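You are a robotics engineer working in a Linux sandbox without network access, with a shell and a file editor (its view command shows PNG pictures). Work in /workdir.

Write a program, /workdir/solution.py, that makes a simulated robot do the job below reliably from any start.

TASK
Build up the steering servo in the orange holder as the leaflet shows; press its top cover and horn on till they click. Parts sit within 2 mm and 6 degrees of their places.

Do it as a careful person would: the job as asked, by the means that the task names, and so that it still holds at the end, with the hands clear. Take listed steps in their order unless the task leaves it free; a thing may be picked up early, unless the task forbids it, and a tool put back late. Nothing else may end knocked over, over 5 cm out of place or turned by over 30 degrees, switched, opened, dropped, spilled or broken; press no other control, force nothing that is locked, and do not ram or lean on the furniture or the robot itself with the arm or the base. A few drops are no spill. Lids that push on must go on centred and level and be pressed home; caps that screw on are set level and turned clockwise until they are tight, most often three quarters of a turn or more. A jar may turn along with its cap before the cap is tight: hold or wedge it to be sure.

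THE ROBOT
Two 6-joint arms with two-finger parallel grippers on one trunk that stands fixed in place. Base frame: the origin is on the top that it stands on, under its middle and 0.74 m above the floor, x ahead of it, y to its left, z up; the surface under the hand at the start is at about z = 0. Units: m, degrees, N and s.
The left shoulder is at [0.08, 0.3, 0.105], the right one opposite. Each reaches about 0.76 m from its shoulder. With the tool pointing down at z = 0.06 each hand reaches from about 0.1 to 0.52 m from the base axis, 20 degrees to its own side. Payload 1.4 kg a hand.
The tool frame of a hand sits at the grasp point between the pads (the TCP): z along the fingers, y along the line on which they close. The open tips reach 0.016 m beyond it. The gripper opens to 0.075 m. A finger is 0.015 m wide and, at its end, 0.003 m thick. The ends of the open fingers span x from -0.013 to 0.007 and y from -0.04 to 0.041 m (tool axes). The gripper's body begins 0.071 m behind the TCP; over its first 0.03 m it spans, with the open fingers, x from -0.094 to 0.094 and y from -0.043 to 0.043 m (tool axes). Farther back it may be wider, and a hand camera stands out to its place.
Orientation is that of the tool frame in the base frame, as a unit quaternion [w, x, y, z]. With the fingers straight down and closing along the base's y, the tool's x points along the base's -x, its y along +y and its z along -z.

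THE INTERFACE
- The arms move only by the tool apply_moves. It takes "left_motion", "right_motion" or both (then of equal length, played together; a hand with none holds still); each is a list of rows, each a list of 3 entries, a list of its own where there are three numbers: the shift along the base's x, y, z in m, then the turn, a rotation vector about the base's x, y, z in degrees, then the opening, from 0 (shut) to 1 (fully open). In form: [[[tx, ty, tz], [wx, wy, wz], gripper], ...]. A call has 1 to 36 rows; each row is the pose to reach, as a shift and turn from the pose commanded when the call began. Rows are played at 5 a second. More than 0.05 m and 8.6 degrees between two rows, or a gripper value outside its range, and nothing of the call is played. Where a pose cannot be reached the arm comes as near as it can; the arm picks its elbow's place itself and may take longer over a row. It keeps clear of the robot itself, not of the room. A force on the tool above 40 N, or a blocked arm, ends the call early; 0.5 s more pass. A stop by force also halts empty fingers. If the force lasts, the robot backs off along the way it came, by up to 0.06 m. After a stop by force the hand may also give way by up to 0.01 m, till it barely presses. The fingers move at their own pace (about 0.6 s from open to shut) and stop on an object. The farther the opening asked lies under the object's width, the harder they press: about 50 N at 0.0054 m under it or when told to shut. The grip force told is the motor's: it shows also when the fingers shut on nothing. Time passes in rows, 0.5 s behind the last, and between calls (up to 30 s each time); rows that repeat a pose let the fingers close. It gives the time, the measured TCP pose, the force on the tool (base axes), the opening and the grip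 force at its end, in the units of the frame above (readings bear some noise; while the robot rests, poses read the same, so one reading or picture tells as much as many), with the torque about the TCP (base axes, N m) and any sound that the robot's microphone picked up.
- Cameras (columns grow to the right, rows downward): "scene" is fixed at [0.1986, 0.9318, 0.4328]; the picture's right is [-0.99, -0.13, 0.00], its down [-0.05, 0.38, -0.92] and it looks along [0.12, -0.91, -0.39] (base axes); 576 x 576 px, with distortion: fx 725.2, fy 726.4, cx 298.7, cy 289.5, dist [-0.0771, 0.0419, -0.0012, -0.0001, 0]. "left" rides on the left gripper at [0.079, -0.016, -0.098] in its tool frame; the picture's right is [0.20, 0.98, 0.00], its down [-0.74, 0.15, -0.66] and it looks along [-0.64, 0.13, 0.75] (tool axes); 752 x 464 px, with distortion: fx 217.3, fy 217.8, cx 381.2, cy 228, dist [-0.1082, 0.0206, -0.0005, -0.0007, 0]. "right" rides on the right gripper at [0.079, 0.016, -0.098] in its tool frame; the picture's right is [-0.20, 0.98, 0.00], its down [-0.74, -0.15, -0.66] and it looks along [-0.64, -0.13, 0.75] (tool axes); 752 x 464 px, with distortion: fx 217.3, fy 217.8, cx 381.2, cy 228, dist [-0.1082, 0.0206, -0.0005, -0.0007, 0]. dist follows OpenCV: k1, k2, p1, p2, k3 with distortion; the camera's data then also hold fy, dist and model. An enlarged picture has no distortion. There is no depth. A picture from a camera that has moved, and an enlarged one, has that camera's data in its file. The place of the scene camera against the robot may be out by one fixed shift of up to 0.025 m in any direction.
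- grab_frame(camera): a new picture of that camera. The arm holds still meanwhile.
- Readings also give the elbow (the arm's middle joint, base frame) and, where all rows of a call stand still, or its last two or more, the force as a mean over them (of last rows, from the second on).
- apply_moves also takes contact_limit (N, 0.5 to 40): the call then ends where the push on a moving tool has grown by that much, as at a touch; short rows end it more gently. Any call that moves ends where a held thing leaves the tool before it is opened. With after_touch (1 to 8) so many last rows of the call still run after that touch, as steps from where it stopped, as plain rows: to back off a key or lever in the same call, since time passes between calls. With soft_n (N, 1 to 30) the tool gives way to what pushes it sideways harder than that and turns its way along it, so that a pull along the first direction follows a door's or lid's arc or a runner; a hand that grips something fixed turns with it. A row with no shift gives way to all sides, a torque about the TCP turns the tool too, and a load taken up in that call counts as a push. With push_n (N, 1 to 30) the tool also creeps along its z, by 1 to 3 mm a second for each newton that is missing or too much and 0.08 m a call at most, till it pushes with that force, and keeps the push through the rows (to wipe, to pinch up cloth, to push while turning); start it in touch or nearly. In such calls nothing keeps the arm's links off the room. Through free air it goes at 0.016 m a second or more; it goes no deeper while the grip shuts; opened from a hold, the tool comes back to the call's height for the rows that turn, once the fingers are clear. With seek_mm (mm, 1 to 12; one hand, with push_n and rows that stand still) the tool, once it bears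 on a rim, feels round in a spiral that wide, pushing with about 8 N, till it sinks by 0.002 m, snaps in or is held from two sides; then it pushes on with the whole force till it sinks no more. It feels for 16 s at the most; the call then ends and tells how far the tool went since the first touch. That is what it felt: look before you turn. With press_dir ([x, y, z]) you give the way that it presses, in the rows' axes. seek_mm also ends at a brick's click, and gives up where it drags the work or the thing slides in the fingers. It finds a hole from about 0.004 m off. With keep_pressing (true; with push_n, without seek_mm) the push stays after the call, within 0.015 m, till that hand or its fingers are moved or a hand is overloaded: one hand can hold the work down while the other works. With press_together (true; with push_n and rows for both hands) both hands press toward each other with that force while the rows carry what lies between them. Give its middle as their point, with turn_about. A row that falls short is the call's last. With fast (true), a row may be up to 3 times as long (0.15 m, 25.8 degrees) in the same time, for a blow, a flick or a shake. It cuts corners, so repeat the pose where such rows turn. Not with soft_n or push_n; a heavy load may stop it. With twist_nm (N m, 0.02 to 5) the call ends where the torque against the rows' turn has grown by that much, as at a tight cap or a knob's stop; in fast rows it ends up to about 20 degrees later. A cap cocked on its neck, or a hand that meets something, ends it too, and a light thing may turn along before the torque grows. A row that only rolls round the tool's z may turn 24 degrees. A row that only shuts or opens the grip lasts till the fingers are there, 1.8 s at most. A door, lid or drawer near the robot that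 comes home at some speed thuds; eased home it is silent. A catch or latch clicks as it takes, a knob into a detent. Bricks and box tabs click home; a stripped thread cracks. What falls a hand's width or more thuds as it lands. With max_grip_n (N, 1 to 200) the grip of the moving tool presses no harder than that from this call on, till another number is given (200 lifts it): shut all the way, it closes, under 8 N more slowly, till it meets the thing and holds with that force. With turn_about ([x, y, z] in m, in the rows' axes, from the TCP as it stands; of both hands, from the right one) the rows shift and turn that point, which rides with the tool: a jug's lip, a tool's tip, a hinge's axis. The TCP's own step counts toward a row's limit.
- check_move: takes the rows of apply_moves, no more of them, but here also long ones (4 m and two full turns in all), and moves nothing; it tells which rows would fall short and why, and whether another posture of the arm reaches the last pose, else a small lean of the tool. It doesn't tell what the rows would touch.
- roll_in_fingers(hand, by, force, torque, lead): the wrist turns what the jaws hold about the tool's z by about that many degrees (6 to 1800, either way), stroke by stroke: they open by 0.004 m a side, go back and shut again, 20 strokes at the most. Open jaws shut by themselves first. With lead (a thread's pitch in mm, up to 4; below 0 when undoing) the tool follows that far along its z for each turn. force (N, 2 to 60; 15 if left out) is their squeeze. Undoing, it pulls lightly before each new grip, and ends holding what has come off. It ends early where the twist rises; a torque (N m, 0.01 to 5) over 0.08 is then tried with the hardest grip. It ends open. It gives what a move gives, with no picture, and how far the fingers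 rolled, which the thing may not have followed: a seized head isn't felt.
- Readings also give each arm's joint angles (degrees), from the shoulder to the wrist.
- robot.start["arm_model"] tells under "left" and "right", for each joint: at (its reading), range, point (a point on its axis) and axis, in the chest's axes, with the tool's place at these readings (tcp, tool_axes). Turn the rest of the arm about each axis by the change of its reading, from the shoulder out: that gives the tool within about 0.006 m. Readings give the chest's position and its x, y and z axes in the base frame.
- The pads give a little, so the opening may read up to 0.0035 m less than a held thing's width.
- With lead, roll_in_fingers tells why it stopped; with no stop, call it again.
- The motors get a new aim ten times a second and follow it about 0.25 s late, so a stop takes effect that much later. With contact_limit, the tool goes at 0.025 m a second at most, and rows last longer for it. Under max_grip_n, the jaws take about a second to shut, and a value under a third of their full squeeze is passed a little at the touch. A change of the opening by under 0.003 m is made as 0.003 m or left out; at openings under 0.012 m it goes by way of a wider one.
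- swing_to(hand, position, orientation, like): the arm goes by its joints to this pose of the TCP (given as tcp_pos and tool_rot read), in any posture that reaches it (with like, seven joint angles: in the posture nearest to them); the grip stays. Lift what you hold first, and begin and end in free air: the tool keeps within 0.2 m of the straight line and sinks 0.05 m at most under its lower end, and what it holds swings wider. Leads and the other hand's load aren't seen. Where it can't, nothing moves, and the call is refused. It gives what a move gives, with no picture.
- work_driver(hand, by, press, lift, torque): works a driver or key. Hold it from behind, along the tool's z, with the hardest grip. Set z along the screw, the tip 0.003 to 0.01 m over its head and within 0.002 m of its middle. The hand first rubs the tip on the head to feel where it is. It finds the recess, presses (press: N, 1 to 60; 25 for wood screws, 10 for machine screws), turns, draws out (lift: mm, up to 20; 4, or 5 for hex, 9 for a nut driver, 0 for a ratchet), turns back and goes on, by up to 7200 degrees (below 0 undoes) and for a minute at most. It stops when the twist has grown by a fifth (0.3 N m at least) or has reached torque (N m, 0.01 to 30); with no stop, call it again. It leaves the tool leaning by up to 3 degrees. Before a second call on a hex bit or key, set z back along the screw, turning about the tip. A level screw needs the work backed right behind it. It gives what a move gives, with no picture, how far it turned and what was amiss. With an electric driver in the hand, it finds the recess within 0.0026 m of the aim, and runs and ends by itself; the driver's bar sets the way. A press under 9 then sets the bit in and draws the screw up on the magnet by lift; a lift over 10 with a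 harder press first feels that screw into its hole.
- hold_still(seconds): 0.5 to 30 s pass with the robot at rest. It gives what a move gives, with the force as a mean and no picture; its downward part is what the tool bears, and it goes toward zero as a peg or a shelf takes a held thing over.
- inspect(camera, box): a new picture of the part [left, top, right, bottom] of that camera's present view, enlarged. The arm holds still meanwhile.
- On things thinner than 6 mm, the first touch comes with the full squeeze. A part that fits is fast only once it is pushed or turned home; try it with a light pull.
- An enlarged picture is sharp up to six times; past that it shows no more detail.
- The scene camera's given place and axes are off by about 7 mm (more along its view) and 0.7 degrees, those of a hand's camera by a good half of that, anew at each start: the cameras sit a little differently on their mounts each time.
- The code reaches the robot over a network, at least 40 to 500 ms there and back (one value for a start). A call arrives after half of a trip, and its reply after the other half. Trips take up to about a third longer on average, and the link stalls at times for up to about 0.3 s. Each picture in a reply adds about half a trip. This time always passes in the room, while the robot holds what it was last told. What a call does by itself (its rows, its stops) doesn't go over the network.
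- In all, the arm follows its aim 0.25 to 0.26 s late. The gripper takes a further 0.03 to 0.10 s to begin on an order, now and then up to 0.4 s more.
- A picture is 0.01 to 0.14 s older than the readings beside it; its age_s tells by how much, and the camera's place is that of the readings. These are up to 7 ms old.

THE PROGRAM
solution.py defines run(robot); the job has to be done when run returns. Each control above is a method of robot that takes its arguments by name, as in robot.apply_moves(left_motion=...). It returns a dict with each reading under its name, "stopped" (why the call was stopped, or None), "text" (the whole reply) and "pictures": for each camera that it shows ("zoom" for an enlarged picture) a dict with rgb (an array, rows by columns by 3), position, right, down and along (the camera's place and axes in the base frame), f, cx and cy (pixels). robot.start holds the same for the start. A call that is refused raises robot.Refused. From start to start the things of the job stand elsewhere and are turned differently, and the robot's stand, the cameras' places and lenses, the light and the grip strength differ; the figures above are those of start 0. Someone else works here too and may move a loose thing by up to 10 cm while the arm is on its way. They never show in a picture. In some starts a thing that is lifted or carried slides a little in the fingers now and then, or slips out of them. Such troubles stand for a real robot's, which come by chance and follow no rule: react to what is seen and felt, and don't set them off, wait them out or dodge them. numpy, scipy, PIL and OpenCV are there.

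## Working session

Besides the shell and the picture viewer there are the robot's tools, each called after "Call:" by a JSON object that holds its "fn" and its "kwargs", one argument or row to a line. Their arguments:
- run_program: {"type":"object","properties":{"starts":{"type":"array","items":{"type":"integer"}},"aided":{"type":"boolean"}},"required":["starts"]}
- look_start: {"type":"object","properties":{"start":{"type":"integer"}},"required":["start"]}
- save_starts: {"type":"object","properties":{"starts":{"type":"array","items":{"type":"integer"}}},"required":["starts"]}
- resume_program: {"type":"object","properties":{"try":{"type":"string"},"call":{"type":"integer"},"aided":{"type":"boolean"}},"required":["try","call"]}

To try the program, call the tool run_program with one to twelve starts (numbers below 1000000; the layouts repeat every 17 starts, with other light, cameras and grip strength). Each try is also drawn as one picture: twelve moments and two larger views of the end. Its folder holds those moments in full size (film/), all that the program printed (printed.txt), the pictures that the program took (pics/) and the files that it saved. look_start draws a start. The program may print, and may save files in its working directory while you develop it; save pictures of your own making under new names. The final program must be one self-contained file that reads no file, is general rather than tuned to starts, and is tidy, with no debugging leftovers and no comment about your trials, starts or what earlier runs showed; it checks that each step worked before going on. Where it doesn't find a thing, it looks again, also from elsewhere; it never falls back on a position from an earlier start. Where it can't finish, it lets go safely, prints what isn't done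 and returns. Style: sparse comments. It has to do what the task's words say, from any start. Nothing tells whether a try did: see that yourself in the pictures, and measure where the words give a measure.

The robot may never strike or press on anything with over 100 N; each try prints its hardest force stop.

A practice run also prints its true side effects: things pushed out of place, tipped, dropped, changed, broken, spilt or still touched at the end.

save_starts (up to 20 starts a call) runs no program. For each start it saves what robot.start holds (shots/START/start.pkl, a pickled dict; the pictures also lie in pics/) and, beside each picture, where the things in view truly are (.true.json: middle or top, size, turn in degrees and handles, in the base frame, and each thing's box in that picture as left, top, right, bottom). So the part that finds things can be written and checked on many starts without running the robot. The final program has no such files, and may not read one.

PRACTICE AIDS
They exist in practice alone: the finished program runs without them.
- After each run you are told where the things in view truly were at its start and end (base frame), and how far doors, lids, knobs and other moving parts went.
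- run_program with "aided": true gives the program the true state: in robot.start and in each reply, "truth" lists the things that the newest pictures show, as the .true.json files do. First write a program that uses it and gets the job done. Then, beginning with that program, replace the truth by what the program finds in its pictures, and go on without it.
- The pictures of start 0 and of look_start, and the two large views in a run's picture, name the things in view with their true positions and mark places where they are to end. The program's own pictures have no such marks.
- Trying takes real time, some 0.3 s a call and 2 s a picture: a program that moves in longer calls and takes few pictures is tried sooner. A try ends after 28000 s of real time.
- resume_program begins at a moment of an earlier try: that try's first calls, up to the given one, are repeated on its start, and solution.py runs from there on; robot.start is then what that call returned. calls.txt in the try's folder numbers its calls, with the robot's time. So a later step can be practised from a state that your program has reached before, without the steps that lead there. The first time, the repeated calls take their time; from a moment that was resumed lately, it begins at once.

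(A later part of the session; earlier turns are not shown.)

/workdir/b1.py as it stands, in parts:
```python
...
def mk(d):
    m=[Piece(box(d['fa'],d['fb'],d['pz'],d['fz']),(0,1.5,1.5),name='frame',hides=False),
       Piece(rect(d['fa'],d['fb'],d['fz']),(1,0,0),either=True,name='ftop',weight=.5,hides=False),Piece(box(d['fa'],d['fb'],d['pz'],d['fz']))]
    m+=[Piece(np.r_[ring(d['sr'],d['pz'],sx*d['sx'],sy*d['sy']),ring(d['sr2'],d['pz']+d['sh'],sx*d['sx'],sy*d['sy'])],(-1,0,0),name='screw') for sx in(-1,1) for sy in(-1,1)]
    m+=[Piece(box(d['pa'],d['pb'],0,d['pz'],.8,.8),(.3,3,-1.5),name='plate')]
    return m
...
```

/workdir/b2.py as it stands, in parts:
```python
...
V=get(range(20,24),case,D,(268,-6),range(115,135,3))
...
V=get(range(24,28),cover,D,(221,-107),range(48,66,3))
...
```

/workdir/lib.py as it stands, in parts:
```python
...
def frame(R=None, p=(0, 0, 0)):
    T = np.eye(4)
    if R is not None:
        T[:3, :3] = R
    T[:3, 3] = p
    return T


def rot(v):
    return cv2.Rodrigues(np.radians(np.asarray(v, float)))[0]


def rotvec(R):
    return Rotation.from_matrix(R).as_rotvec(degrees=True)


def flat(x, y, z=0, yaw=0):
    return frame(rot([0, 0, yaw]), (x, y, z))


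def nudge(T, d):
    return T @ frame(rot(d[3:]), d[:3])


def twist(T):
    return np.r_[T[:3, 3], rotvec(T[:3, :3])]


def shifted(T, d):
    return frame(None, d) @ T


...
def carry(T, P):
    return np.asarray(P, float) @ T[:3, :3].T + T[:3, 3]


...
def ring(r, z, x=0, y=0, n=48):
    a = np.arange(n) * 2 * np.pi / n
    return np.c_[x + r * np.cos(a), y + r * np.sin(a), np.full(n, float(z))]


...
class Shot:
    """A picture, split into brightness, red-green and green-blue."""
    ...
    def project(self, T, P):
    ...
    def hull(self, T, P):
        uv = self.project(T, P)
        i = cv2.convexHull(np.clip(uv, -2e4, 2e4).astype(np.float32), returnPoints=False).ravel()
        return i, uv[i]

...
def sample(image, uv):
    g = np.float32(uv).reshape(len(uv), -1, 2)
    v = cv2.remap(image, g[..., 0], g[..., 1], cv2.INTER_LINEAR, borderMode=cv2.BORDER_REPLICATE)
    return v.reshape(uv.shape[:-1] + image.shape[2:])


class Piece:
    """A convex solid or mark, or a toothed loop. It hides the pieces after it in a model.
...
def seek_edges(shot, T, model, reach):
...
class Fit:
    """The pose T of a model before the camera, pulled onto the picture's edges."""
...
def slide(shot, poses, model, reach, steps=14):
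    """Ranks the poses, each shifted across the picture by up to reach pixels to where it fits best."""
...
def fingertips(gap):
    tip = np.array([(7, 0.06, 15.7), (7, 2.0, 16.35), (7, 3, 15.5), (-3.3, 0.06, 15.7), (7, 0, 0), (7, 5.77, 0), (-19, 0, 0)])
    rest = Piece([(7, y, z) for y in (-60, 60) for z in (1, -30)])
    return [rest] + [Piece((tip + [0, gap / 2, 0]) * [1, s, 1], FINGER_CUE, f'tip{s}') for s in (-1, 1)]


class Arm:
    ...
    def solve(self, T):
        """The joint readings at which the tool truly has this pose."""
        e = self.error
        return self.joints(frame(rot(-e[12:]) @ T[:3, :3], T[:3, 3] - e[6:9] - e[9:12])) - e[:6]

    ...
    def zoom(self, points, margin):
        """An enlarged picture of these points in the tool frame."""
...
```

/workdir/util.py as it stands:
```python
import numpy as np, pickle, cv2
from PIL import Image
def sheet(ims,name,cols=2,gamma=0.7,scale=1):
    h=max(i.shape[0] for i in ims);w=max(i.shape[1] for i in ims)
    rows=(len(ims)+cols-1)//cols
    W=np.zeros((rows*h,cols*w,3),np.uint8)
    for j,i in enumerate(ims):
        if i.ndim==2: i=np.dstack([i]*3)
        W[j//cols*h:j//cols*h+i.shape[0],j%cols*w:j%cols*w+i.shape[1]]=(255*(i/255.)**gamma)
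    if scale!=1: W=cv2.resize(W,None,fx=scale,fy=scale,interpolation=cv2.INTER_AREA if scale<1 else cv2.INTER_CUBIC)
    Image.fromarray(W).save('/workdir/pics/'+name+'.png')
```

```bash
cd /workdir && cat > dev.py <<'EOF'
from lib import *
from util import *
import json,glob,pickle
np.set_printoptions(precision=2,suppress=True,linewidth=170)
def loadpic(path):
    d=json.load(open(path[:-4]+'.json'));d['rgb']=np.array(Image.open(path).convert('RGB'));return d
def draw(shot,T,model,crop=True,S=1,im=None,gamma=.7):
    if im is None:
        im=(255*(shot.rgb/255.)**gamma).astype(np.uint8)
        im=cv2.resize(im,None,fx=S,fy=S,interpolation=cv2.INTER_CUBIC)
    outs=seek_edges(shot,T,model,3)
    for o in outs:
        for uv,off,w in zip(o['uv'],o['off'],o['w']):
            c=(0,255,255) if abs(off)<1.5 and w>.1 else (255,0,255)
            cv2.circle(im,tuple(np.round(((uv+.5)*S-.5)*16).astype(int).tolist()),12,c,-1,cv2.LINE_AA,4)
    for p in shot.hidden: cv2.polylines(im,[np.int32(np.clip(p*S,-5e3,5e3))],True,(255,255,0))
    if crop and outs:
        uv=np.concatenate([o['uv'] for o in outs])*S;a=np.maximum(uv.min(0)-15*S,0).astype(int);b=(uv.max(0)+15*S).astype(int)
        im=im[a[1]:b[1],a[0]:b[0]]
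    return im
def fitsize(im,n):
    s=n/max(im.shape[:2]);return cv2.resize(im,None,fx=s,fy=s,interpolation=cv2.INTER_AREA if s<1 else cv2.INTER_CUBIC)
def label(im,t):
    im=np.ascontiguousarray(im);cv2.putText(im,t,(3,14),0,.45,(255,255,255),1,cv2.LINE_AA);return im
EOF
cat runs/009_start5/pics/005_zoom.json; cat > t1.py <<'EOF'
from dev import *
ims=[]
for s,side in((4,'left'),(5,'left'),(7,'left'),(2,'left'),(6,'right'),(2,'right')):
    L=[l for l in pickle.load(open(f'runs/009_start{s}/survey.pkl','rb')) if l['side']==side][0]
    Z=sorted(glob.glob(f'runs/009_start{s}/pics/*zoom.png'))
    Z=[loadpic(z) for z in Z];pic=[z for z in Z if norm(np.array(z['position'])-L['pic']['position'])<1e-3][0]
    shot=Shot(pic);told=inv(Shot(L['pic']).told)@L['read'];model=fingertips(L['gap'])
    poses = slide(shot, [shifted(told, (0, 0, z)) for z in range(-10, 11, 2)], model, shot.f[0] * 0.08, 30)
    fits = [Fit(shot, T, model, (9, 9, 9, 0.05, 0.05, 0.05), (8, 5, 3, 2, 2)) for T in poses[:3]]
    for f in fits: print(s,side,L['gap'],inv(f.T)[:3,3],f.quality,f.share,np.sqrt(np.diag(f.cov))[:3])
    f=max(fits,key=lambda f:f.quality)
    ims.append(draw(shot,f.T,model,gamma=.5))
sheet(ims,'a',2,1)
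EOF
python3 t1.py
```

```text
{"position": [0.1646, 0.3298, 0.2556], "right": [-0.594, 0.804, -0.0257], "down": [0.5186, 0.4071, 0.7519], "along": [0.615, 0.4333, -0.6588], "f": 944.4, "cx": 376.4, "cy": 348.5, "age_s": 0.093}4 left 75.0 [ 81.62 -16.38 -88.21] 0.927536231884058 {np.str_('tip1'): np.float64(0.9117647058823529), np.str_('tip-1'): np.float64(0.9428571428571428)} [0.06 0.03 0.12]
4 left 75.0 [ 81.62 -16.38 -88.21] 0.927536231884058 {np.str_('tip1'): np.float64(0.9117647058823529), np.str_('tip-1'): np.float64(0.9428571428571428)} [0.06 0.03 0.12]
4 left 75.0 [ 81.62 -16.38 -88.22] 0.927536231884058 {np.str_('tip1'): np.float64(0.9117647058823529), np.str_('tip-1'): np.float64(0.9428571428571428)} [0.06 0.03 0.12]
5 left 75.0 [  81.1   -19.17 -103.08] 0.6491228070175439 {np.str_('tip1'): np.float64(0.896551724137931), np.str_('tip-1'): np.float64(0.39285714285714285)} [0.08 0.06 0.23]
5 left 75.0 [  81.1   -19.17 -103.08] 0.6491228070175439 {np.str_('tip1'): np.float64(0.896551724137931), np.str_('tip-1'): np.float64(0.39285714285714285)} [0.08 0.06 0.23]
5 left 75.0 [  80.59  -19.04 -100.69] 0.7457627118644068 {np.str_('tip1'): np.float64(0.5862068965517241), np.str_('tip-1'): np.float64(0.9)} [0.1  0.04 0.3 ]
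7 left 75.0 [ 77.36 -17.   -89.  ] 0.6811594202898551 {np.str_('tip1'): np.float64(0.9411764705882353), np.str_('tip-1'): np.float64(0.42857142857142855)} [0.06 0.05 0.17]
7 left 75.0 [ 77.36 -17.   -89.  ] 0.6811594202898551 {np.str_('tip1'): np.float64(0.9411764705882353), np.str_('tip-1'): np.float64(0.42857142857142855)} [0.06 0.05 0.17]
7 left 75.0 [ 77.36 -17.   -89.  ] 0.6811594202898551 {np.str_('tip1'): np.float64(0.9411764705882353), np.str_('tip-1'): np.float64(0.42857142857142855)} [0.06 0.05 0.17]
2 left 75.1 [  86.48  -15.2  -104.41] 0.75 {np.str_('tip1'): np.float64(0.5357142857142857), np.str_('tip-1'): np.float64(0.9642857142857143)} [0.11 0.05 0.3 ]
2 left 75.1 [ 84.72 -14.9  -96.72] 0.6229508196721312 {np.str_('tip1'): np.float64(0.6), np.str_('tip-1'): np.float64(0.6451612903225806)} [0.12 0.05 0.38]
2 left 75.1 [  85.49  -15.03 -100.08] 0.5932203389830508 {np.str_('tip1'): np.float64(0.5862068965517241), np.str_('tip-1'): np.float64(0.6)} [0.16 0.05 0.64]
6 right 75.0 [ 71.93  16.73 -91.57] 0.9538461538461539 {np.str_('tip1'): np.float64(0.9393939393939394), np.str_('tip-1'): np.float64(0.96875)} [0.06 0.04 0.13]
6 right 75.0 [ 71.93  16.73 -91.58] 0.9538461538461539 {np.str_('tip1'): np.float64(0.9393939393939394), np.str_('tip-1'): np.float64(0.96875)} [0.06 0.04 0.13]
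6 right 75.0 [ 74.73  15.77 -96.28] 0.5161290322580645 {np.str_('tip1'): np.float64(0.9032258064516129), np.str_('tip-1'): np.float64(0.12903225806451613)} [0.19 0.07 0.32]
2 right 75.1 [ 75.7    9.42 -89.98] 0.6428571428571429 {np.str_('tip1'): np.float64(0.13636363636363635), np.str_('tip-1'): np.float64(0.9705882352941176)} [0.14 0.1  0.22]
2 right 75.1 [ 75.74   9.44 -90.03] 0.6607142857142857 {np.str_('tip1'): np.float64(0.18181818181818182), np.str_('tip-1'): np.float64(0.9705882352941176)} [0.15 0.1  0.24]
2 right 75.1 [  86.35   17.03 -107.1 ] 0.5714285714285714 {np.str_('tip1'): np.float64(0.21428571428571427), np.str_('tip-1'): np.float64(0.9285714285714286)} [0.18 0.12 0.33]
```

View /workdir/pics/a.png

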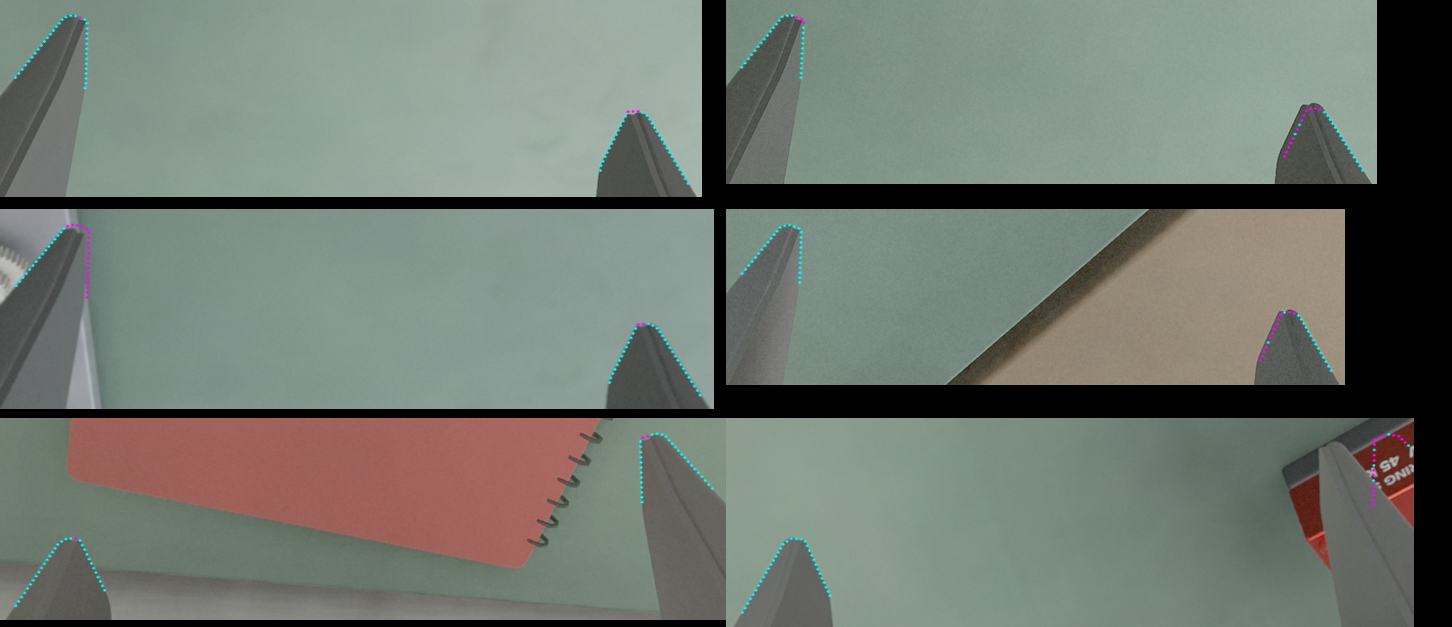

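```bash
cd /workdir && cat > t1.py <<'EOF'
from dev import *
ims=[]
for s in range(9):
  for side in('left','right'):
    Z=sorted(glob.glob(f'runs/009_start{s}/pics/*zoom.png'))
    Z=[loadpic(z) for z in Z]
    for L in [l for l in pickle.load(open(f'runs/009_start{s}/survey.pkl','rb')) if l['side']==side]:
        pic=[z for z in Z if norm(np.array(z['position'])-L['pic']['position'])<1e-3]
        if not pic: continue
        shot=Shot(pic[0]);told=inv(Shot(L['pic']).told)@L['read'];model=fingertips(L['gap'])
        poses = slide(shot, [shifted(frame(rot([0,0,a]))@told, (0, 0, z)) for z in range(-12, 13, 2) for a in(-.8,0,.8)], model, shot.f[0] * 0.08, 30)
        fits = [Fit(shot, T, model, (9, 9, 9, 0.6, 0.3, 0.6), (8, 5, 3, 2, 2),told) for T in poses[:3]]
        f=max(fits,key=lambda f:f.quality)
        print(s,side,L['gap'],carry(f.T,[0,0,16])-carry(told,[0,0,16]),rotvec(told[:3,:3].T@f.T[:3,:3]),round(f.quality,2),np.array(list(f.share.values())),np.sqrt(np.diag(f.cov)))
EOF
time python3 t1.py
```

```text
0 left 75.1 [-3.4   1.22  1.33] [ 0.01 -0.03 -0.15] 0.89 [0.97 0.81] [0.1  0.14 0.17 0.34 0.27 0.29]
0 right 75.1 [ 1.18 -0.86  0.01] [-0.05  0.03  0.34] 0.92 [0.94 0.9 ] [0.1  0.14 0.16 0.33 0.27 0.28]
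1 left 75.0 [0.91 0.28 4.2 ] [-0.14 -0.    0.11] 0.9 [0.9 0.9] [0.12 0.13 0.19 0.34 0.28 0.29]
1 right 75.0 [2.9  5.14 4.49] [-0.1   0.03 -0.04] 0.89 [0.97 0.81] [0.11 0.13 0.17 0.32 0.28 0.29]
2 left 75.1 [-2.4   1.48 13.64] [ 0.24  0.   -0.25] 0.95 [0.93 0.96] [0.11 0.14 0.19 0.34 0.28 0.3 ]
2 right 75.1 [ 5.87  1.05 -9.3 ] [-0.13  0.03  0.18] 0.71 [0.32 0.97] [0.15 0.2  0.25 0.41 0.28 0.32]
2 right 75.1 [ 0.05  2.67 -9.95] [-0.25  0.02 -0.03] 0.51 [0.83 0.2 ] [0.18 0.16 0.25 0.38 0.29 0.33]
2 right 75.1 [4.71 0.44 4.13] [-0.22  0.04 -0.01] 0.95 [0.97 0.93] [0.1  0.15 0.17 0.35 0.28 0.31]
3 left 75.0 [0.47 2.89 2.77] [ 0.06  0.   -0.15] 0.92 [0.93 0.9 ] [0.11 0.13 0.17 0.32 0.28 0.29]
3 right 75.0 [-0.73 -1.95 -4.32] [-0.22  0.07  0.19] 0.92 [0.94 0.9 ] [0.1  0.14 0.17 0.34 0.28 0.28]
4 left 75.0 [-1.01  8.67 -4.92] [0.12 0.   0.18] 0.93 [0.91 0.94] [0.1  0.12 0.15 0.28 0.27 0.27]
4 right 75.0 [ 0.97  3.69 -2.36] [-0.28  0.06  0.21] 0.95 [0.97 0.94] [0.11 0.13 0.17 0.32 0.28 0.29]
5 left 75.0 [ 1.17 -0.61  5.21] [ 0.3   0.01 -0.45] 0.92 [0.93 0.9 ] [0.12 0.13 0.19 0.34 0.28 0.3 ]
5 left 75.0 [-2.44  0.8  -8.19] [-0.11 -0.04  0.12] 0.72 [0.97 0.47] [0.11 0.19 0.32 0.42 0.28 0.33]
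5 left 75.0 [ 1.28 -0.42  7.13] [-0.    0.   -0.06] 0.67 [0.41 0.93] [0.18 0.15 0.28 0.39 0.29 0.33]
5 left 75.0 [ 2.2  -0.56  5.53] [-0.12 -0.02  0.06] 0.69 [0.93 0.45] [0.19 0.16 0.2  0.39 0.29 0.41]
5 right 75.0 [ 3.14 -0.14  1.37] [-0.3  -0.01  0.13] 0.93 [0.97 0.9 ] [0.1  0.14 0.17 0.34 0.27 0.29]
5 right 75.0 [2.33 0.02 2.06] [-0.5   0.02  0.21] 0.92 [0.93 0.9 ] [0.1  0.15 0.17 0.36 0.28 0.31]
5 right 75.0 [ 1.74 -0.01  1.71] [-0.29 -0.01  0.15] 0.93 [0.97 0.9 ] [0.1  0.14 0.17 0.34 0.28 0.29]
5 right 75.0 [ 1.31 -0.29  1.05] [-0.34  0.01  0.14] 0.93 [0.97 0.9 ] [0.1  0.15 0.17 0.35 0.28 0.3 ]
6 left 75.0 [ 1.14 -2.27  2.57] [ 0.15 -0.01 -0.35] 0.92 [0.93 0.9 ] [0.11 0.14 0.18 0.35 0.28 0.29]
6 right 75.0 [-1.07 -1.6  -9.65] [ 0.04 -0.    0.22] 0.94 [0.94 0.94] [0.1  0.14 0.15 0.33 0.27 0.26]
7 left 75.0 [ 0.15  4.72 -8.18] [ 0.22  0.02 -0.28] 0.93 [0.94 0.91] [0.1  0.13 0.15 0.3  0.27 0.27]
7 left 75.0 [ 0.16  5.38 -7.54] [ 0.22 -0.02 -0.1 ] 0.74 [0.94 0.54] [0.11 0.14 0.15 0.31 0.27 0.29]
7 left 75.0 [-0.    5.3  -7.42] [ 0.26 -0.   -0.36] 0.86 [0.76 0.94] [0.1  0.13 0.17 0.3  0.28 0.29]
7 left 75.0 [ 0.24  5.81 -7.29] [ 0.36  0.01 -0.33] 0.78 [0.91 0.66] [0.12 0.17 0.16 0.39 0.28 0.31]
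7 right 75.0 [2.58 1.27 8.82] [-0.18  0.03  0.24] 0.95 [0.97 0.93] [0.11 0.14 0.17 0.34 0.28 0.3 ]
8 left 75.0 [ 1.03 -1.16  7.42] [-0.02  0.01 -0.08] 0.93 [0.93 0.93] [0.12 0.13 0.2  0.34 0.28 0.29]
8 right 75.0 [1.52 2.56 6.15] [-0.1   0.02  0.07] 0.93 [0.93 0.93] [0.11 0.13 0.17 0.33 0.28 0.29]
real	0m4.907s
user	0m4.837s
sys	0m0.193s
```

```bash
cd /workdir && sed -i 's/carry(f.T,\[0,0,16\])-carry(told,\[0,0,16\])/carry(f.T,[0,0,16]),carry(told,[0,0,16]),shot.f[0],shot.c/; s/,np.sqrt(np.diag(f.cov))//; s/for s in range(9)/for s in (5,7)/' t1.py && python3 t1.py
```

```text
5 left 75.0 [  1.92 -14.8  143.73] [  0.75 -14.2  138.52] 944.4 [376.4 348.5] [ 0.3   0.01 -0.45] 0.92 [0.9  0.93]
5 left 75.0 [ -2.01 -13.71 129.75] [  0.44 -14.51 137.94] 944.4 [376.4 348.5] [-0.11 -0.04  0.12] 0.72 [0.47 0.97]
5 left 75.0 [  1.44 -14.79 145.26] [  0.16 -14.38 138.13] 944.4 [376.4 348.5] [-0.    0.   -0.06] 0.67 [0.93 0.41]
5 left 75.0 [  1.93 -15.27 143.55] [ -0.28 -14.72 138.03] 944.4 [376.4 348.5] [-0.12 -0.02  0.06] 0.69 [0.45 0.93]
5 right 75.0 [  2.09 -14.94 139.4 ] [ -1.04 -14.8  138.03] 944.4 [381.2 352.8] [-0.3  -0.01  0.13] 0.93 [0.9  0.97]
5 right 75.0 [  2.06 -14.87 139.5 ] [ -0.27 -14.89 137.43] 944.4 [381.2 352.8] [-0.5   0.02  0.21] 0.92 [0.9  0.93]
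5 right 75.0 [  2.09 -14.88 139.37] [  0.35 -14.86 137.66] 944.4 [381.2 352.8] [-0.29 -0.01  0.15] 0.93 [0.9  0.97]
5 right 75.0 [  2.09 -14.82 139.33] [  0.77 -14.53 138.28] 944.4 [381.2 352.8] [-0.34  0.01  0.14] 0.93 [0.9  0.97]
7 left 75.0 [  0.72  -8.95 130.7 ] [  0.57 -13.67 138.87] 944.4 [376.4 343.6] [ 0.22  0.02 -0.28] 0.93 [0.91 0.94]
7 left 75.0 [  0.71  -9.01 130.61] [  0.55 -14.39 138.15] 944.4 [376.4 343.6] [ 0.22 -0.02 -0.1 ] 0.74 [0.54 0.94]
7 left 75.0 [  0.67  -8.97 130.7 ] [  0.68 -14.27 138.12] 944.4 [376.4 343.6] [ 0.26 -0.   -0.36] 0.86 [0.94 0.76]
7 left 75.0 [  0.72  -8.96 130.74] [  0.48 -14.77 138.03] 944.4 [376.4 343.6] [ 0.36  0.01 -0.33] 0.78 [0.66 0.91]
7 right 75.0 [  2.45 -13.37 146.22] [ -0.14 -14.64 137.4 ] 949.1 [374.  355.6] [-0.18  0.03  0.24] 0.95 [0.93 0.97]
```

```bash
cd /workdir && cat > t2.py <<'EOF'
from dev import *
ims=[]
for s in (2,5,6):
    L=pickle.load(open(f'runs/009_start{s}/survey.pkl','rb'))
    ims+=[l['pic']['rgb'] for l in L[1:4]]
sheet(ims,'a',3,.7,.62)
EOF
python3 t2.py
```

```text
(no output)
```

View /workdir/pics/a.png

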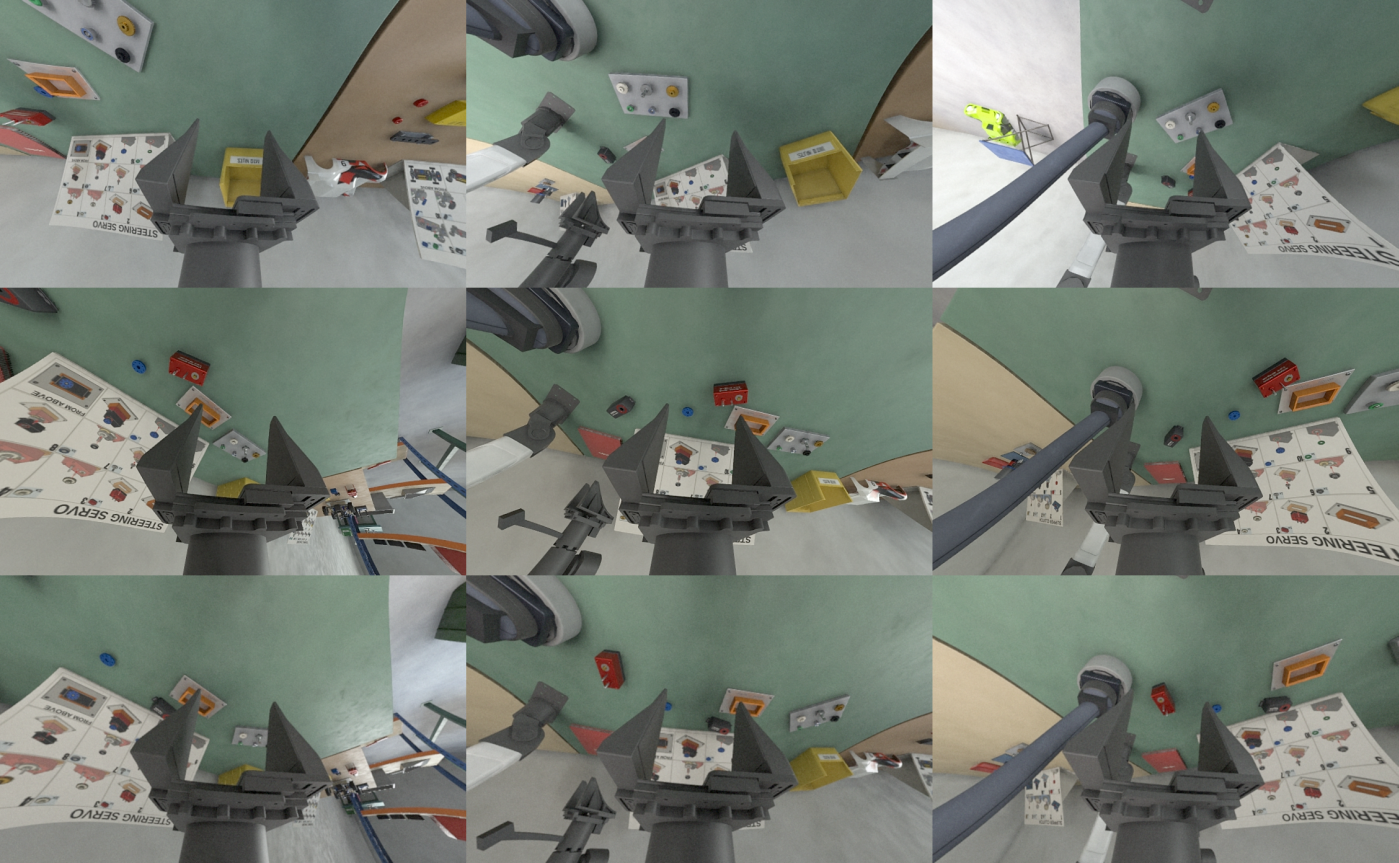

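```bash
cd /workdir && sed -n 20,80p runs/005_start0/solution.py; sed -n 20,80p runs/007_start1/solution.py; ls runs/005_start0/pics | tr '\n' ' '; ls runs/007_start1/pics | tr '\n' ' '
```

```text
    def zoom(s,X,z):
        P,R=s.pose();c=(R@s.cR).T@(X-P-R@s.cp);x=c[:2]/c[2];r2=x@x;k=s.pic['dist']
        u=x*(1+k[0]*r2+k[1]*r2*r2)*s.pic['f']+[s.pic['cx'],s.pic['cy']]
        w,h=376/z,230/z
        u=np.clip(u,[w,h],[751-w,463-h])
        return s.robot.inspect(camera=s.h,box=[int(u[0]-w),int(u[1]-h),int(u[0]+w),int(u[1]+h)])
def run(robot):
    a=A(robot,'left');L=[]
    def shot(name,X,z):
        r=a.zoom(np.array(X),z);L.append((name,{k:v for k,v in a.r.items() if k!='pictures'},r['pictures']['zoom']))
    def full(name):
        r=robot.grab_frame(camera='left');L.append((name,{k:v for k,v in a.r.items() if k!='pictures'},r['pictures']['left']))
    for g in (1,.6,.3,0):
        a.go([.35,.28,.12],ori(0),g);a.go([.35,.28,.12],ori(0),g);full('fing');P,R=a.pose();shot('fingz',P+R[:,2]*.01,1.8 if g>.5 else 4)
    a.g=1
    H=np.array([.325,.12,.01])
    for yaw,lean in((-36,0),(50,0),(-120,0),(0,15),(-80,15),(-36,35)):
        a.go(H+[0,0,.10],ori(yaw,lean));a.go(H+[0,0,.06],ori(yaw,lean));full('holder');shot('holderz',H,2);a.go(H+[0,0,.10],ori(yaw,lean))
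    for name,X,zs in(('case',[.268,-.006,.045],(3,)),('cover',[.221,-.107,.025],(3,)),('horn',[.324,.209,.008],(5,))):
        X=np.array(X);az=np.degrees(np.arctan2(X[1]-.3,X[0]-.06))
        for yaw,lean in((0,0),(70,0),(-70,0),(0,35)):
            a.go([X[0],X[1],.13],ori(az+yaw,lean));a.go(X+[0,0,.05],ori(az+yaw,lean));shot(name,X,zs[0]);a.go([X[0],X[1],.13],ori(az+yaw,lean))
    G=np.array([[.356,.273,.024],[.413,.36,.025],[.457,.331,.025],[.385,.317,.034],[.428,.288,.023],[.399,.245,.022]])
    B=np.array([.406,.302,.02])
    for yaw,lean in((0,0),(60,0),(-70,0),(-33,40)):
        a.go(B+[0,0,.1],ori(yaw,lean));a.go(B+[0,0,.07],ori(yaw,lean));full('block');shot('blockz',B,1.7)
        for i,g in enumerate(G): shot('g%d'%i,g,6)
        a.go(B+[0,0,.1],ori(yaw,lean))
    pickle.dump(L,open('exp2.pkl','wb'))
    def zoom(s,X,z):
        P,R=s.pose();c=(R@s.cR).T@(X-P-R@s.cp);x=c[:2]/c[2];r2=x@x;k=s.pic['dist']
        u=x*(1+k[0]*r2+k[1]*r2*r2)*s.pic['f']+[s.pic['cx'],s.pic['cy']]
        w,h=376/z,230/z
        u=np.clip(u,[w,h],[751-w,463-h])
        return s.robot.inspect(camera=s.h,box=[int(u[0]-w),int(u[1]-h),int(u[0]+w),int(u[1]+h)])
def run(robot):
    a=A(robot,'left');L=[]
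    S=robot.start['pictures']['scene']
    def scene():
        P,R=a.pose();c=np.array([S['right'],S['down'],S['along']])@(P+R[:,2]*.0-S['position']);u=c[:2]/c[2]*S['f']+[S['cx'],S['cy']]
        r=robot.inspect(camera='scene',box=[int(u[0]-56),int(u[1]-66),int(u[0]+56),int(u[1]+46)]);L.append(('s',{k:v for k,v in a.r.items() if k!='pictures'},r['pictures']['zoom']))
    a.go([.25,.5,.12],ori(0))
    for yaw,g in((0,0),(0,1),(90,.3),(90,0)):
        a.go([.34,.55,.12],ori(yaw),g);a.go([.34,.55,.12],ori(yaw),g);scene()
    for g in (1,.6,.3,0):
        a.go([.25,.5,.1],ori(20),g);a.go([.25,.5,.1],ori(20),g)
        P,R=a.pose()
        for s in ((-1,1) if g>0 else (0,)):
            r=a.zoom(P+R[:,2]*.012+R[:,1]*s*g*.0375,6);L.append(('t',{k:v for k,v in a.r.items() if k!='pictures'},r['pictures']['zoom']))
    pickle.dump(L,open('exp3.pkl','wb'))
000_left.json 000_left.png 000_right.json 000_right.png 000_scene.json 000_scene.png 003_left.json 003_left.png 004_zoom.json 004_zoom.png 007_left.json 007_left.png 009_zoom.json 009_zoom.png 012_left.json 012_left.png 013_zoom.json 013_zoom.png 017_left.json 017_left.png 018_zoom.json 018_zoom.png 021_left.json 021_left.png 022_zoom.json 022_zoom.png 027_left.json 027_left.png 028_zoom.json 028_zoom.png 034_left.json 034_left.png 035_zoom.json 035_zoom.png 040_left.json 040_left.png 041_zoom.json 041_zoom.png 046_left.json 046_left.png 047_zoom.json 047_zoom.png 052_left.json 052_left.png 053_zoom.json 053_zoom.png 058_zoom.json 058_zoom.png 063_zoom.json 063_zoom.png 068_zoom.json 068_zoom.png 073_zoom.json 073_zoom.png 078_zoom.json 078_zoom.png 082_zoom.json 082_zoom.png 087_zoom.json 087_zoom.png 092_zoom.json 092_zoom.png 097_zoom.json 097_zoom.png 102_zoom.json 102_zoom.png 107_zoom.json 107_zoom.png 112_zoom.json 112_zoom.png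 117_left.json 117_left.png 118_zoom.json 118_zoom.png 119_zoom.json 119_zoom.png 120_zoom.json 120_zoom.png 121_zoom.json 121_zoom.png 122_zoom.json 122_zoom.png 123_zoom.json 123_zoom.png 124_zoom.json 124_zoom.png 129_left.json 129_left.png 130_zoom.json 130_zoom.png 131_zoom.json 131_zoom.png 132_zoom.json 132_zoom.png 133_zoom.json 133_zoom.png 134_zoom.json 134_zoom.png 135_zoom.json 135_zoom.png 136_zoom.json 136_zoom.png 141_left.json 141_left.png 142_zoom.json 142_zoom.png 143_zoom.json 143_zoom.png 144_zoom.json 144_zoom.png 145_zoom.json 145_zoom.png 146_zoom.json 146_zoom.png 147_zoom.json 147_zoom.png 148_zoom.json 148_zoom.png 153_left.json 153_left.png 154_zoom.json 154_zoom.png 155_zoom.json 155_zoom.png 156_zoom.json 156_zoom.png 157_zoom.json 157_zoom.png 158_zoom.json 158_zoom.png 159_zoom.json 159_zoom.png 160_zoom.json 160_zoom.png 000_left.json 000_left.png 000_right.json 000_right.png 000_scene.json 000_scene.png 005_zoom.json 005_zoom.png 008_zoom.json 008_zoom.png 012_zoom.json 012_zoom.png 015_zoom.json 015_zoom.png 019_zoom.json 019_zoom.png 020_zoom.json 020_zoom.png 023_zoom.json 023_zoom.png 024_zoom.json 024_zoom.png 028_zoom.json 028_zoom.png 029_zoom.json 029_zoom.png 032_zoom.json 032_zoom.png 
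```

```bash
cd /workdir && cat > t2.py <<'EOF'
from dev import *
L=pickle.load(open('runs/005_start0/exp2.pkl','rb'))
ims=[]
for g in range(6):
    P=[p for n,r,p in L if n=='g%d'%g]
    ims.append(P[3]['rgb'][40:420,190:570])
sheet(ims,'a',3,.6,1.2)
print([p['f'] for p in P])
EOF
python3 t2.py; cat b5.py b7.py | head -70
```

```text
[1167.3, 1111.0, 1264.9, 1126.3]
from dev import *
L=pickle.load(open('runs/007_start1/exp3.pkl','rb'))[4:10]
L0=pickle.load(open('runs/005_start0/exp2.pkl','rb'))
LL=L+[L0[i] for i in (1,3,5)]
gaps=[l[1]['left_opening']*1e3 for l in LL];print(gaps)
def fing(d,gap):
    out=[]
    for s in(-1,1):
        P=[(7,d['y0'],16),(7,d['y1'],16.3),(7,d['y2'],15.5),(d['xb'],d['y0'],16),(7,d['y3'],0),(7,d['y4'],0),(d['xc'],d['y3'],0)]
        out.append(Piece(np.array([(x,s*(gap/2+y),z) for x,y,z in P]),(-.5,3,-2),name='f'))
    return [Piece(np.array([(x,y,z) for x in(-30,7.5) for y in(-60,60) for z in(1,-30)],float))]+out
D=dict(y0=0,y1=2,y2=3,y3=.5,y4=7,xb=-3,xc=-19)
def mk(d):
    m=fing(d,gaps[d['v']]);m[0]=Piece(np.array([(x,y,z) for x in(-30,7.5) for y in(-60,60) for z in(1,-30)],float)*[0,1,1]+[7,0,0]+np.array([[-40,0,0]]*4+[[0,0,0]]*4)*0);return m
V=[]
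for g,idx in enumerate((range(6),range(6,9))):
    Tn=inv(Shot(LL[idx[0]][2]).told)@tool(LL[idx[0]][1]);print(inv(Tn)[:3,3])
    i=idx[-1];s=Shot(LL[i][2]);m=mk({**D,'v':i})
    sc,T=slide(s,[frame(None,[0,0,z])@Tn for z in range(-8,9,2)],m,90);T,q,_=fit(s,T,m,[9,9,9,.05,.05,.05],(16,10,7,5,3));print(sc,q,inv(T)[:3,3])
    V+=[(Shot(LL[i][2]),T) for i in idx]
D,Ts=bundle(V,mk,D,list(D),reaches=(25,16,10,6,4,3,3,2),share=[0]*6+[6]*3,rs=.1)
for i in(0,6):print(inv(Ts[i])[:3,3],rotvec(inv(Tn)[:3,:3]@Ts[i][:3,:3]))
sheet([fitsize(draw(s,T,mk({**D,'v':v}),S=2),400) for v,((s,_),T) in enumerate(zip(V,Ts))],'a',5,1,.8)
from dev import *
obs=pickle.load(open('obs.pkl','rb'))
m=pickle.load(open('shots/0/start.pkl','rb'))['arm_model']['left']
J=[0,1,3,4,5,6];P=np.array(m['point'])[J]*1e3+[0,0,105];A=np.array(m['axis'])[J];at=np.array(m['at'])[J]
T0=frame(np.array(m['tool_axes']).T,np.array(m['tcp'])*1e3+[0,0,105])
def fk(q):
    T=np.eye(4);o=[]
    for p,a,d in zip(P,A,q-at):
        R=rot(a*d);o.append((carry(T,p),T[:3,:3]@a));T=T@frame(R,p-R@p)
    return T@T0,o
mount=np.mean([inv(tool(r))@told for n,r,T,told in obs],0);print(mount);mount[:3,3]=[80.1,-12.9,-97.2]
names=['holder','block','case','cover'];W0=np.array([[320,90,-134],[406,302,-123],[268,-6,123],[221,-107,56]],float)
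def res(x,mode):
    out=[]
    for n,r,T,told in obs:
        q=np.array(r['left_joint angles'])[J];F,o=fk(q)
        c=[(o[1][0]+o[2][0])/2,(o[2][0]+o[3][0])/2,carry(F,[-40,0,-120])]
        tau=np.array([sum(np.cross(cc-p,[0,0,-mm])@a for k,(cc,mm) in enumerate(zip(c,(1.2,1.2,1.3))) if k+1>=min(i,3))/1e2 for i,(p,a) in enumerate(o)])
        dq=x[:6]+(x[6:12]*tau if mode else 0)
        Tt=frame(None,x[28:31])@fk(q+dq)[0]@inv(F)@tool(r)@frame(None,x[31:34]);Tt=frame(None,[60,300,0])@frame(rot([*x[34:36],0]))@frame(None,[-60,-300,0])@Tt
        w=x[12:24].reshape(4,3)[names.index(n)]+W0[names.index(n)]
        E=inv(flat(w[0],w[1],x[27] if n=='holder' else 0,w[2]))@Tt@nudge(mount,np.r_[0,0,0,x[24:27]])@T;R=flat(0,0,0,w[2])[:3,:3]
        out+=list(R@E[:3,3])+list(R@rotvec(E[:3,:3])*3)
    return np.r_[out,x[:6]/5,x[6:12]/1,x[15:24]*2,x[24:27]*3,x[28:34]/10,x[34:36]/1]
for mode in(0,1):
    s=least_squares(res,np.zeros(36),args=(mode,));print(s.x);r=s.fun[:6*len(obs)].reshape(-1,6)/[1,1,1,3,3,3];print(r.std(0))
print(r)
print([ (fk(np.array(r['left_joint angles'])[J])[0]-tool(r))[:3,3] for n,r,T,t in obs[::3]])
print('raw')
x=s.x
for n,r,T,told in obs:
    w=x[12:24].reshape(4,3)[names.index(n)]+W0[names.index(n)]
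    Tt=flat(w[0],w[1],0,w[2])@inv(T)@inv(mount);Tr=tool(r)
    print(n,Tr[:3,3].round(0),Tt[:3,3]-Tr[:3,3],rotvec(Tt[:3,:3]@Tr[:3,:3].T),np.array(r['left_joint angles'])[J].round(0))
```

View /workdir/pics/a.png

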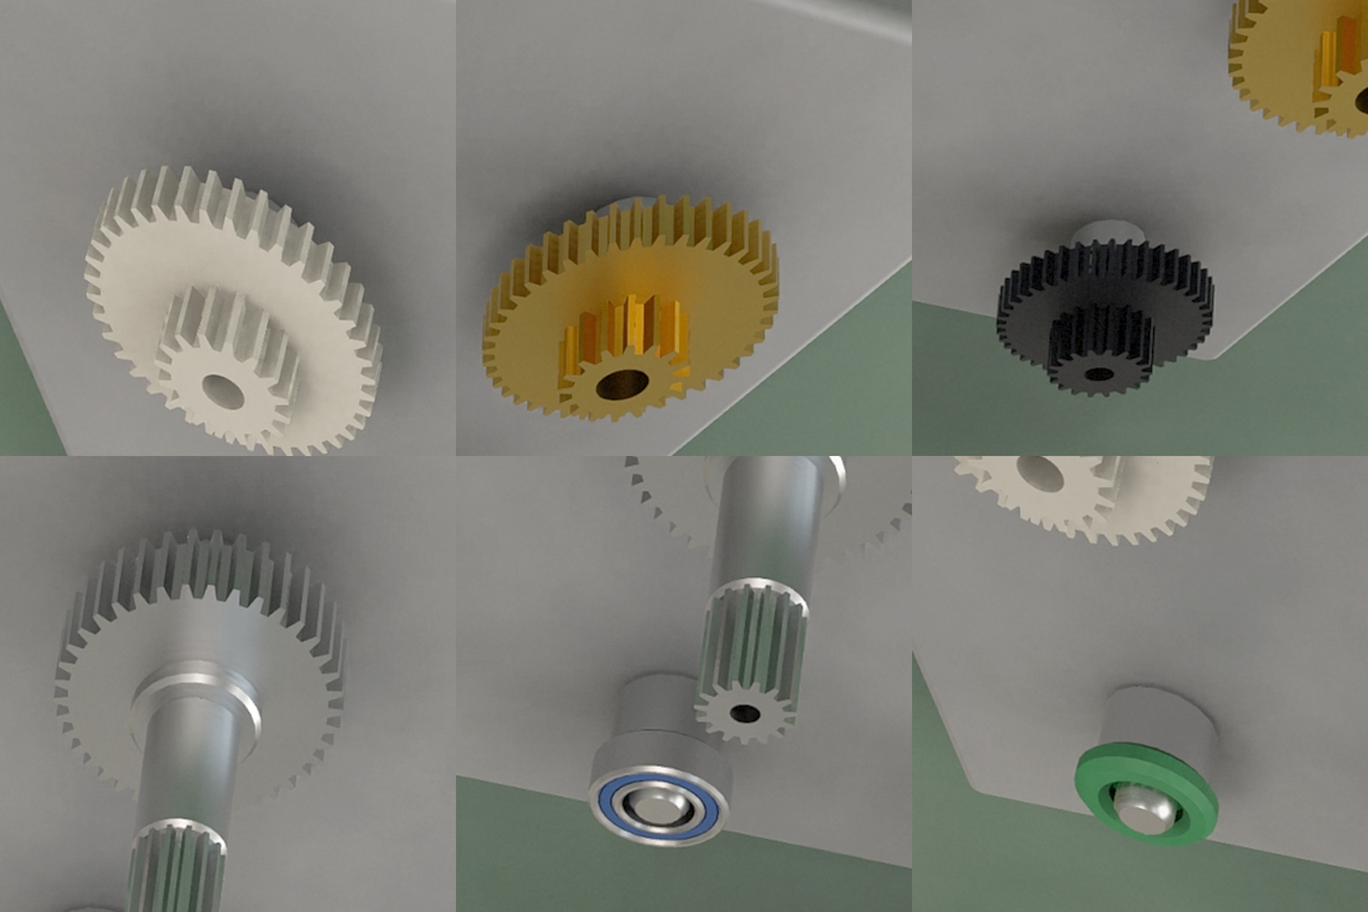

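```bash
cd /workdir && cat >> dev.py <<'EOF'
from scipy.spatial import cKDTree
def bundle(views,mk,dims,free,reaches=(6,4,3,2,2),sig=3,ps=(3,3,3,3,3,3)):
    dims=dict(dims);d0=np.array([dims[k] for k in free]);Ts=[T for s,T in views];T0=list(Ts)
    for reach in reaches:
        n=len(free);Js=[];offs=[];ws=[];names=[]
        M=mk(dims);Ms=[mk({**dims,k:dims[k]+.01}) for k in free]
        for v,(s,_) in enumerate(views):
            T=Ts[v]
            for o in seek_edges(s,T,M,reach):
                k=M.index(o['piece']);P=M[k].P
                if M[k].loop: idx=cKDTree((P+np.roll(P,-1,0))/2).query(o['X'])[1];a,b,t=idx,(idx+1)%len(P),.5
                else:
                    i,_=s.hull(T,P);A=P[i];E=np.roll(A,-1,0)-A
                    tt=np.clip(((o['X'][:,None]-A)*E).sum(2)/((E*E).sum(1)+1e-12),0,1);j=norm(A+E*tt[...,None]-o['X'][:,None],axis=2).argmin(1)
                    a,b,t=i[j],np.roll(i,-1)[j],tt[np.arange(len(j)),j][:,None]
                J=np.zeros((len(o['X']),n+6*len(views)))
                for i,m in enumerate(Ms):
                    D=m[k].P-P;J[:,i]=((s.project(T,o['X']+D[a]*(1-t)+D[b]*t)-o['uv'])*o['N']).sum(1)/.01
                for i,d in enumerate(np.eye(6)*.01): J[:,n+6*v+i]=((s.project(nudge(T,d),o['X'])-o['uv'])*o['N']).sum(1)/.01
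                Js.append(J);offs.append(o['off']);ws.append(o['w']);names+= [o['piece'].name or str(k)]*len(J)
        J=np.concatenate(Js);off=np.concatenate(offs);w0=np.concatenate(ws);x=np.zeros(J.shape[1]);names=np.array(names)
        pr=np.r_[np.full(n,1/sig**2),np.tile(np.array(ps,float)**-2,len(views))];e=np.r_[np.array([dims[k] for k in free])-d0,np.concatenate([twist(inv(a)@b) for a,b in zip(T0,Ts)])]
        for c in np.geomspace(reach,max(reach/4,.6),8):
            w=w0/(1+((off-J@x)/c)**2)**2/c**2;H=J.T@(J*w[:,None])+np.diag(pr);x=np.linalg.solve(H,J.T@(w*off)-pr*e)
        for i,k in enumerate(free): dims[k]+=x[i]
        Ts=[nudge(T,x[n+6*v:n+6*v+6]) for v,T in enumerate(Ts)]
    sd=np.sqrt(np.diag(np.linalg.inv(H)))
    print(' '.join(f'{k}={dims[k]:.2f}({sd[i]:.2f})' for i,k in enumerate(free)))
    r=off-J@x
    print(' '.join(f'{k}:{np.mean((abs(r[names==k])<1.2)&(w0[names==k]>.1)):.2f}/{np.median(abs(r[names==k])):.2f}' for k in np.unique(names)))
    return dims,Ts
EOF
cat b6.py; cat > t3.py <<'EOF'
from dev import *
L=pickle.load(open('runs/005_start0/exp2.pkl','rb'))
BZ=[p for n,r,p in L if n=='blockz'];BT=pickle.load(open('blockT.pkl','rb'))
pos=[(52,-26),(-52,-26),(-52,26),(0,-26)];H=[9,9.2,10,27];TH=[3.6,3.7,4,5];HR=[1.6,2,1.6,1.08]
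ims=[];V={}
for g in range(4):
    P=[p for n,r,p in L if n=='g%d'%g];V[g]=[]
    for v,p in enumerate(P):
        s=Shot(p);T=inv(s.told)@Shot(BZ[v]).told@BT[v]@flat(*pos[g],20)
        m=[Piece(ring(HR[g],H[g]),(-1,0,0))]
        T2=slide(s,[T],m,20)[0];f=Fit(s,T2,m,(2,2,.01,.01,.01,.01),(4,3,2))
        a=np.arange(1440)*np.pi/720;r=np.arange(2,12.5,.05)
        out=[]
        for z,r0,r1 in((TH[g],10,11),(H[g],4.2,5.2) if g<3 else (H[g],3.1,3.7)):
            X=np.stack(np.broadcast_arrays(r[:,None]*np.cos(a),r[:,None]*np.sin(a),z),-1)
            im=sample(s.ch[...,0].copy(),s.project(f.T,X));F=np.abs(np.fft.rfft(im[(r>r0)&(r<r1)].mean(0)));F[:9]=0
            out.append((F.argsort()[-2:][::-1]).tolist())
        print(g,v,twist(inv(T)@f.T)[:3],round(f.quality,2),out);V[g].append((p,f.T))
pickle.dump(V,open('gearviews.pkl','wb'))
EOF
python3 t3.py
```

```text
from dev import *
import io,contextlib
obs=[]
with contextlib.redirect_stdout(io.StringIO()):
    g={};exec(open('b1.py').read(),g);obs+=[('holder',g['L'][i][1],T@flat(0,0,-3.6),s) for i,T,(s,_) in zip(range(9,20,2),g['Ts'],g['V'])]
    g={};exec(open('b4.py').read().split('\nims=[]')[0],g);obs+=[('block',g['L'][i][1],T,s) for i,T,(s,_) in zip((33,41,49,57),g['Ts'],g['V'])]
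    src=open('b2.py').read()
    g={};exec(src.split('def cover')[0].replace("D=dict(a=33,","D=dict(a=32.84,"),g);obs+=[('case',g['L'][i][1],T,s) for i,T,(s,_) in zip(range(20,24),g['Ts'],g['V'])]
    g={};exec(src.split('def horn')[0],g);obs+=[('cover',g['L'][i][1],T@flat(0,0,1.5),s) for i,T,(s,_) in zip(range(24,28),g['Ts'],g['V'])]
pickle.dump([(n,r,T,s.told) for n,r,T,s in obs],open('obs.pkl','wb'))
0 0 [-0.2   0.04  0.11] 0.53 [[39, 38], [16, 15]]
0 1 [-0.11 -0.22  0.13] 0.6 [[38, 39], [16, 15]]
0 2 [ 0.06 -0.11 -0.13] 1.0 [[39, 38], [16, 14]]
0 3 [-0.05 -0.06  0.13] 0.72 [[38, 37], [16, 15]]
1 0 [-0.31 -0.3   0.14] 0.73 [[9, 12], [16, 15]]
1 1 [-0.09 -0.46  0.17] 1.0 [[20, 11], [16, 15]]
1 2 [-0.31 -0.18 -0.12] 0.5 [[56, 18], [16, 18]]
1 3 [-0.03 -0.02  0.33] 0.65 [[10, 11], [15, 17]]
2 0 [-0.44 -0.06  0.15] 1.0 [[12, 34], [18, 17]]
2 1 [-0.23 -0.4   0.31] 1.0 [[13, 10], [18, 17]]
2 2 [-0.12  0.11  0.12] 0.85 [[14, 53], [18, 17]]
2 3 [ 0.05 -0.01  0.4 ] 1.0 [[11, 12], [17, 18]]
3 0 [-0.34 -0.12  0.12] 1.0 [[16, 18], [14, 16]]
3 1 [-0.28 -0.38  0.26] 1.0 [[11, 10], [15, 14]]
3 2 [ 0.   -0.19 -0.11] 1.0 [[38, 41], [14, 16]]
3 3 [0.02 0.18 0.28] 1.0 [[39, 38], [15, 14]]
```

```bash
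cd /workdir && cat > t3.py <<'EOF'
from dev import *
V=pickle.load(open('gearviews.pkl','rb'))
H=[9,9.2,10,27];TH=[3.6,3.7,4,5]
ims=[]
for g in range(4):
  for v in (0,2):
    p,T=V[g][v];s=Shot(p)
    x=np.arange(-13,13,.075)
    X=np.stack(np.broadcast_arrays(x[None],-x[:,None],TH[g]),-1)
    im=sample(s.rgb,s.project(T,X)).astype(float);lo,hi=np.percentile(im,[1,99.5]);im=np.uint8(np.clip((im-lo)/(hi-lo),0,1)**.7*255)
    for r in(10,11,12): 
        for q in ring(r,0,n=24): cv2.circle(im,(int((q[0]+13)/.075),int((13-q[1])/.075)),1,(255,0,255),-1)
    ims.append(im)
sheet(ims,'a',4,1)
EOF
python3 t3.py
```

```text
(no output)
```

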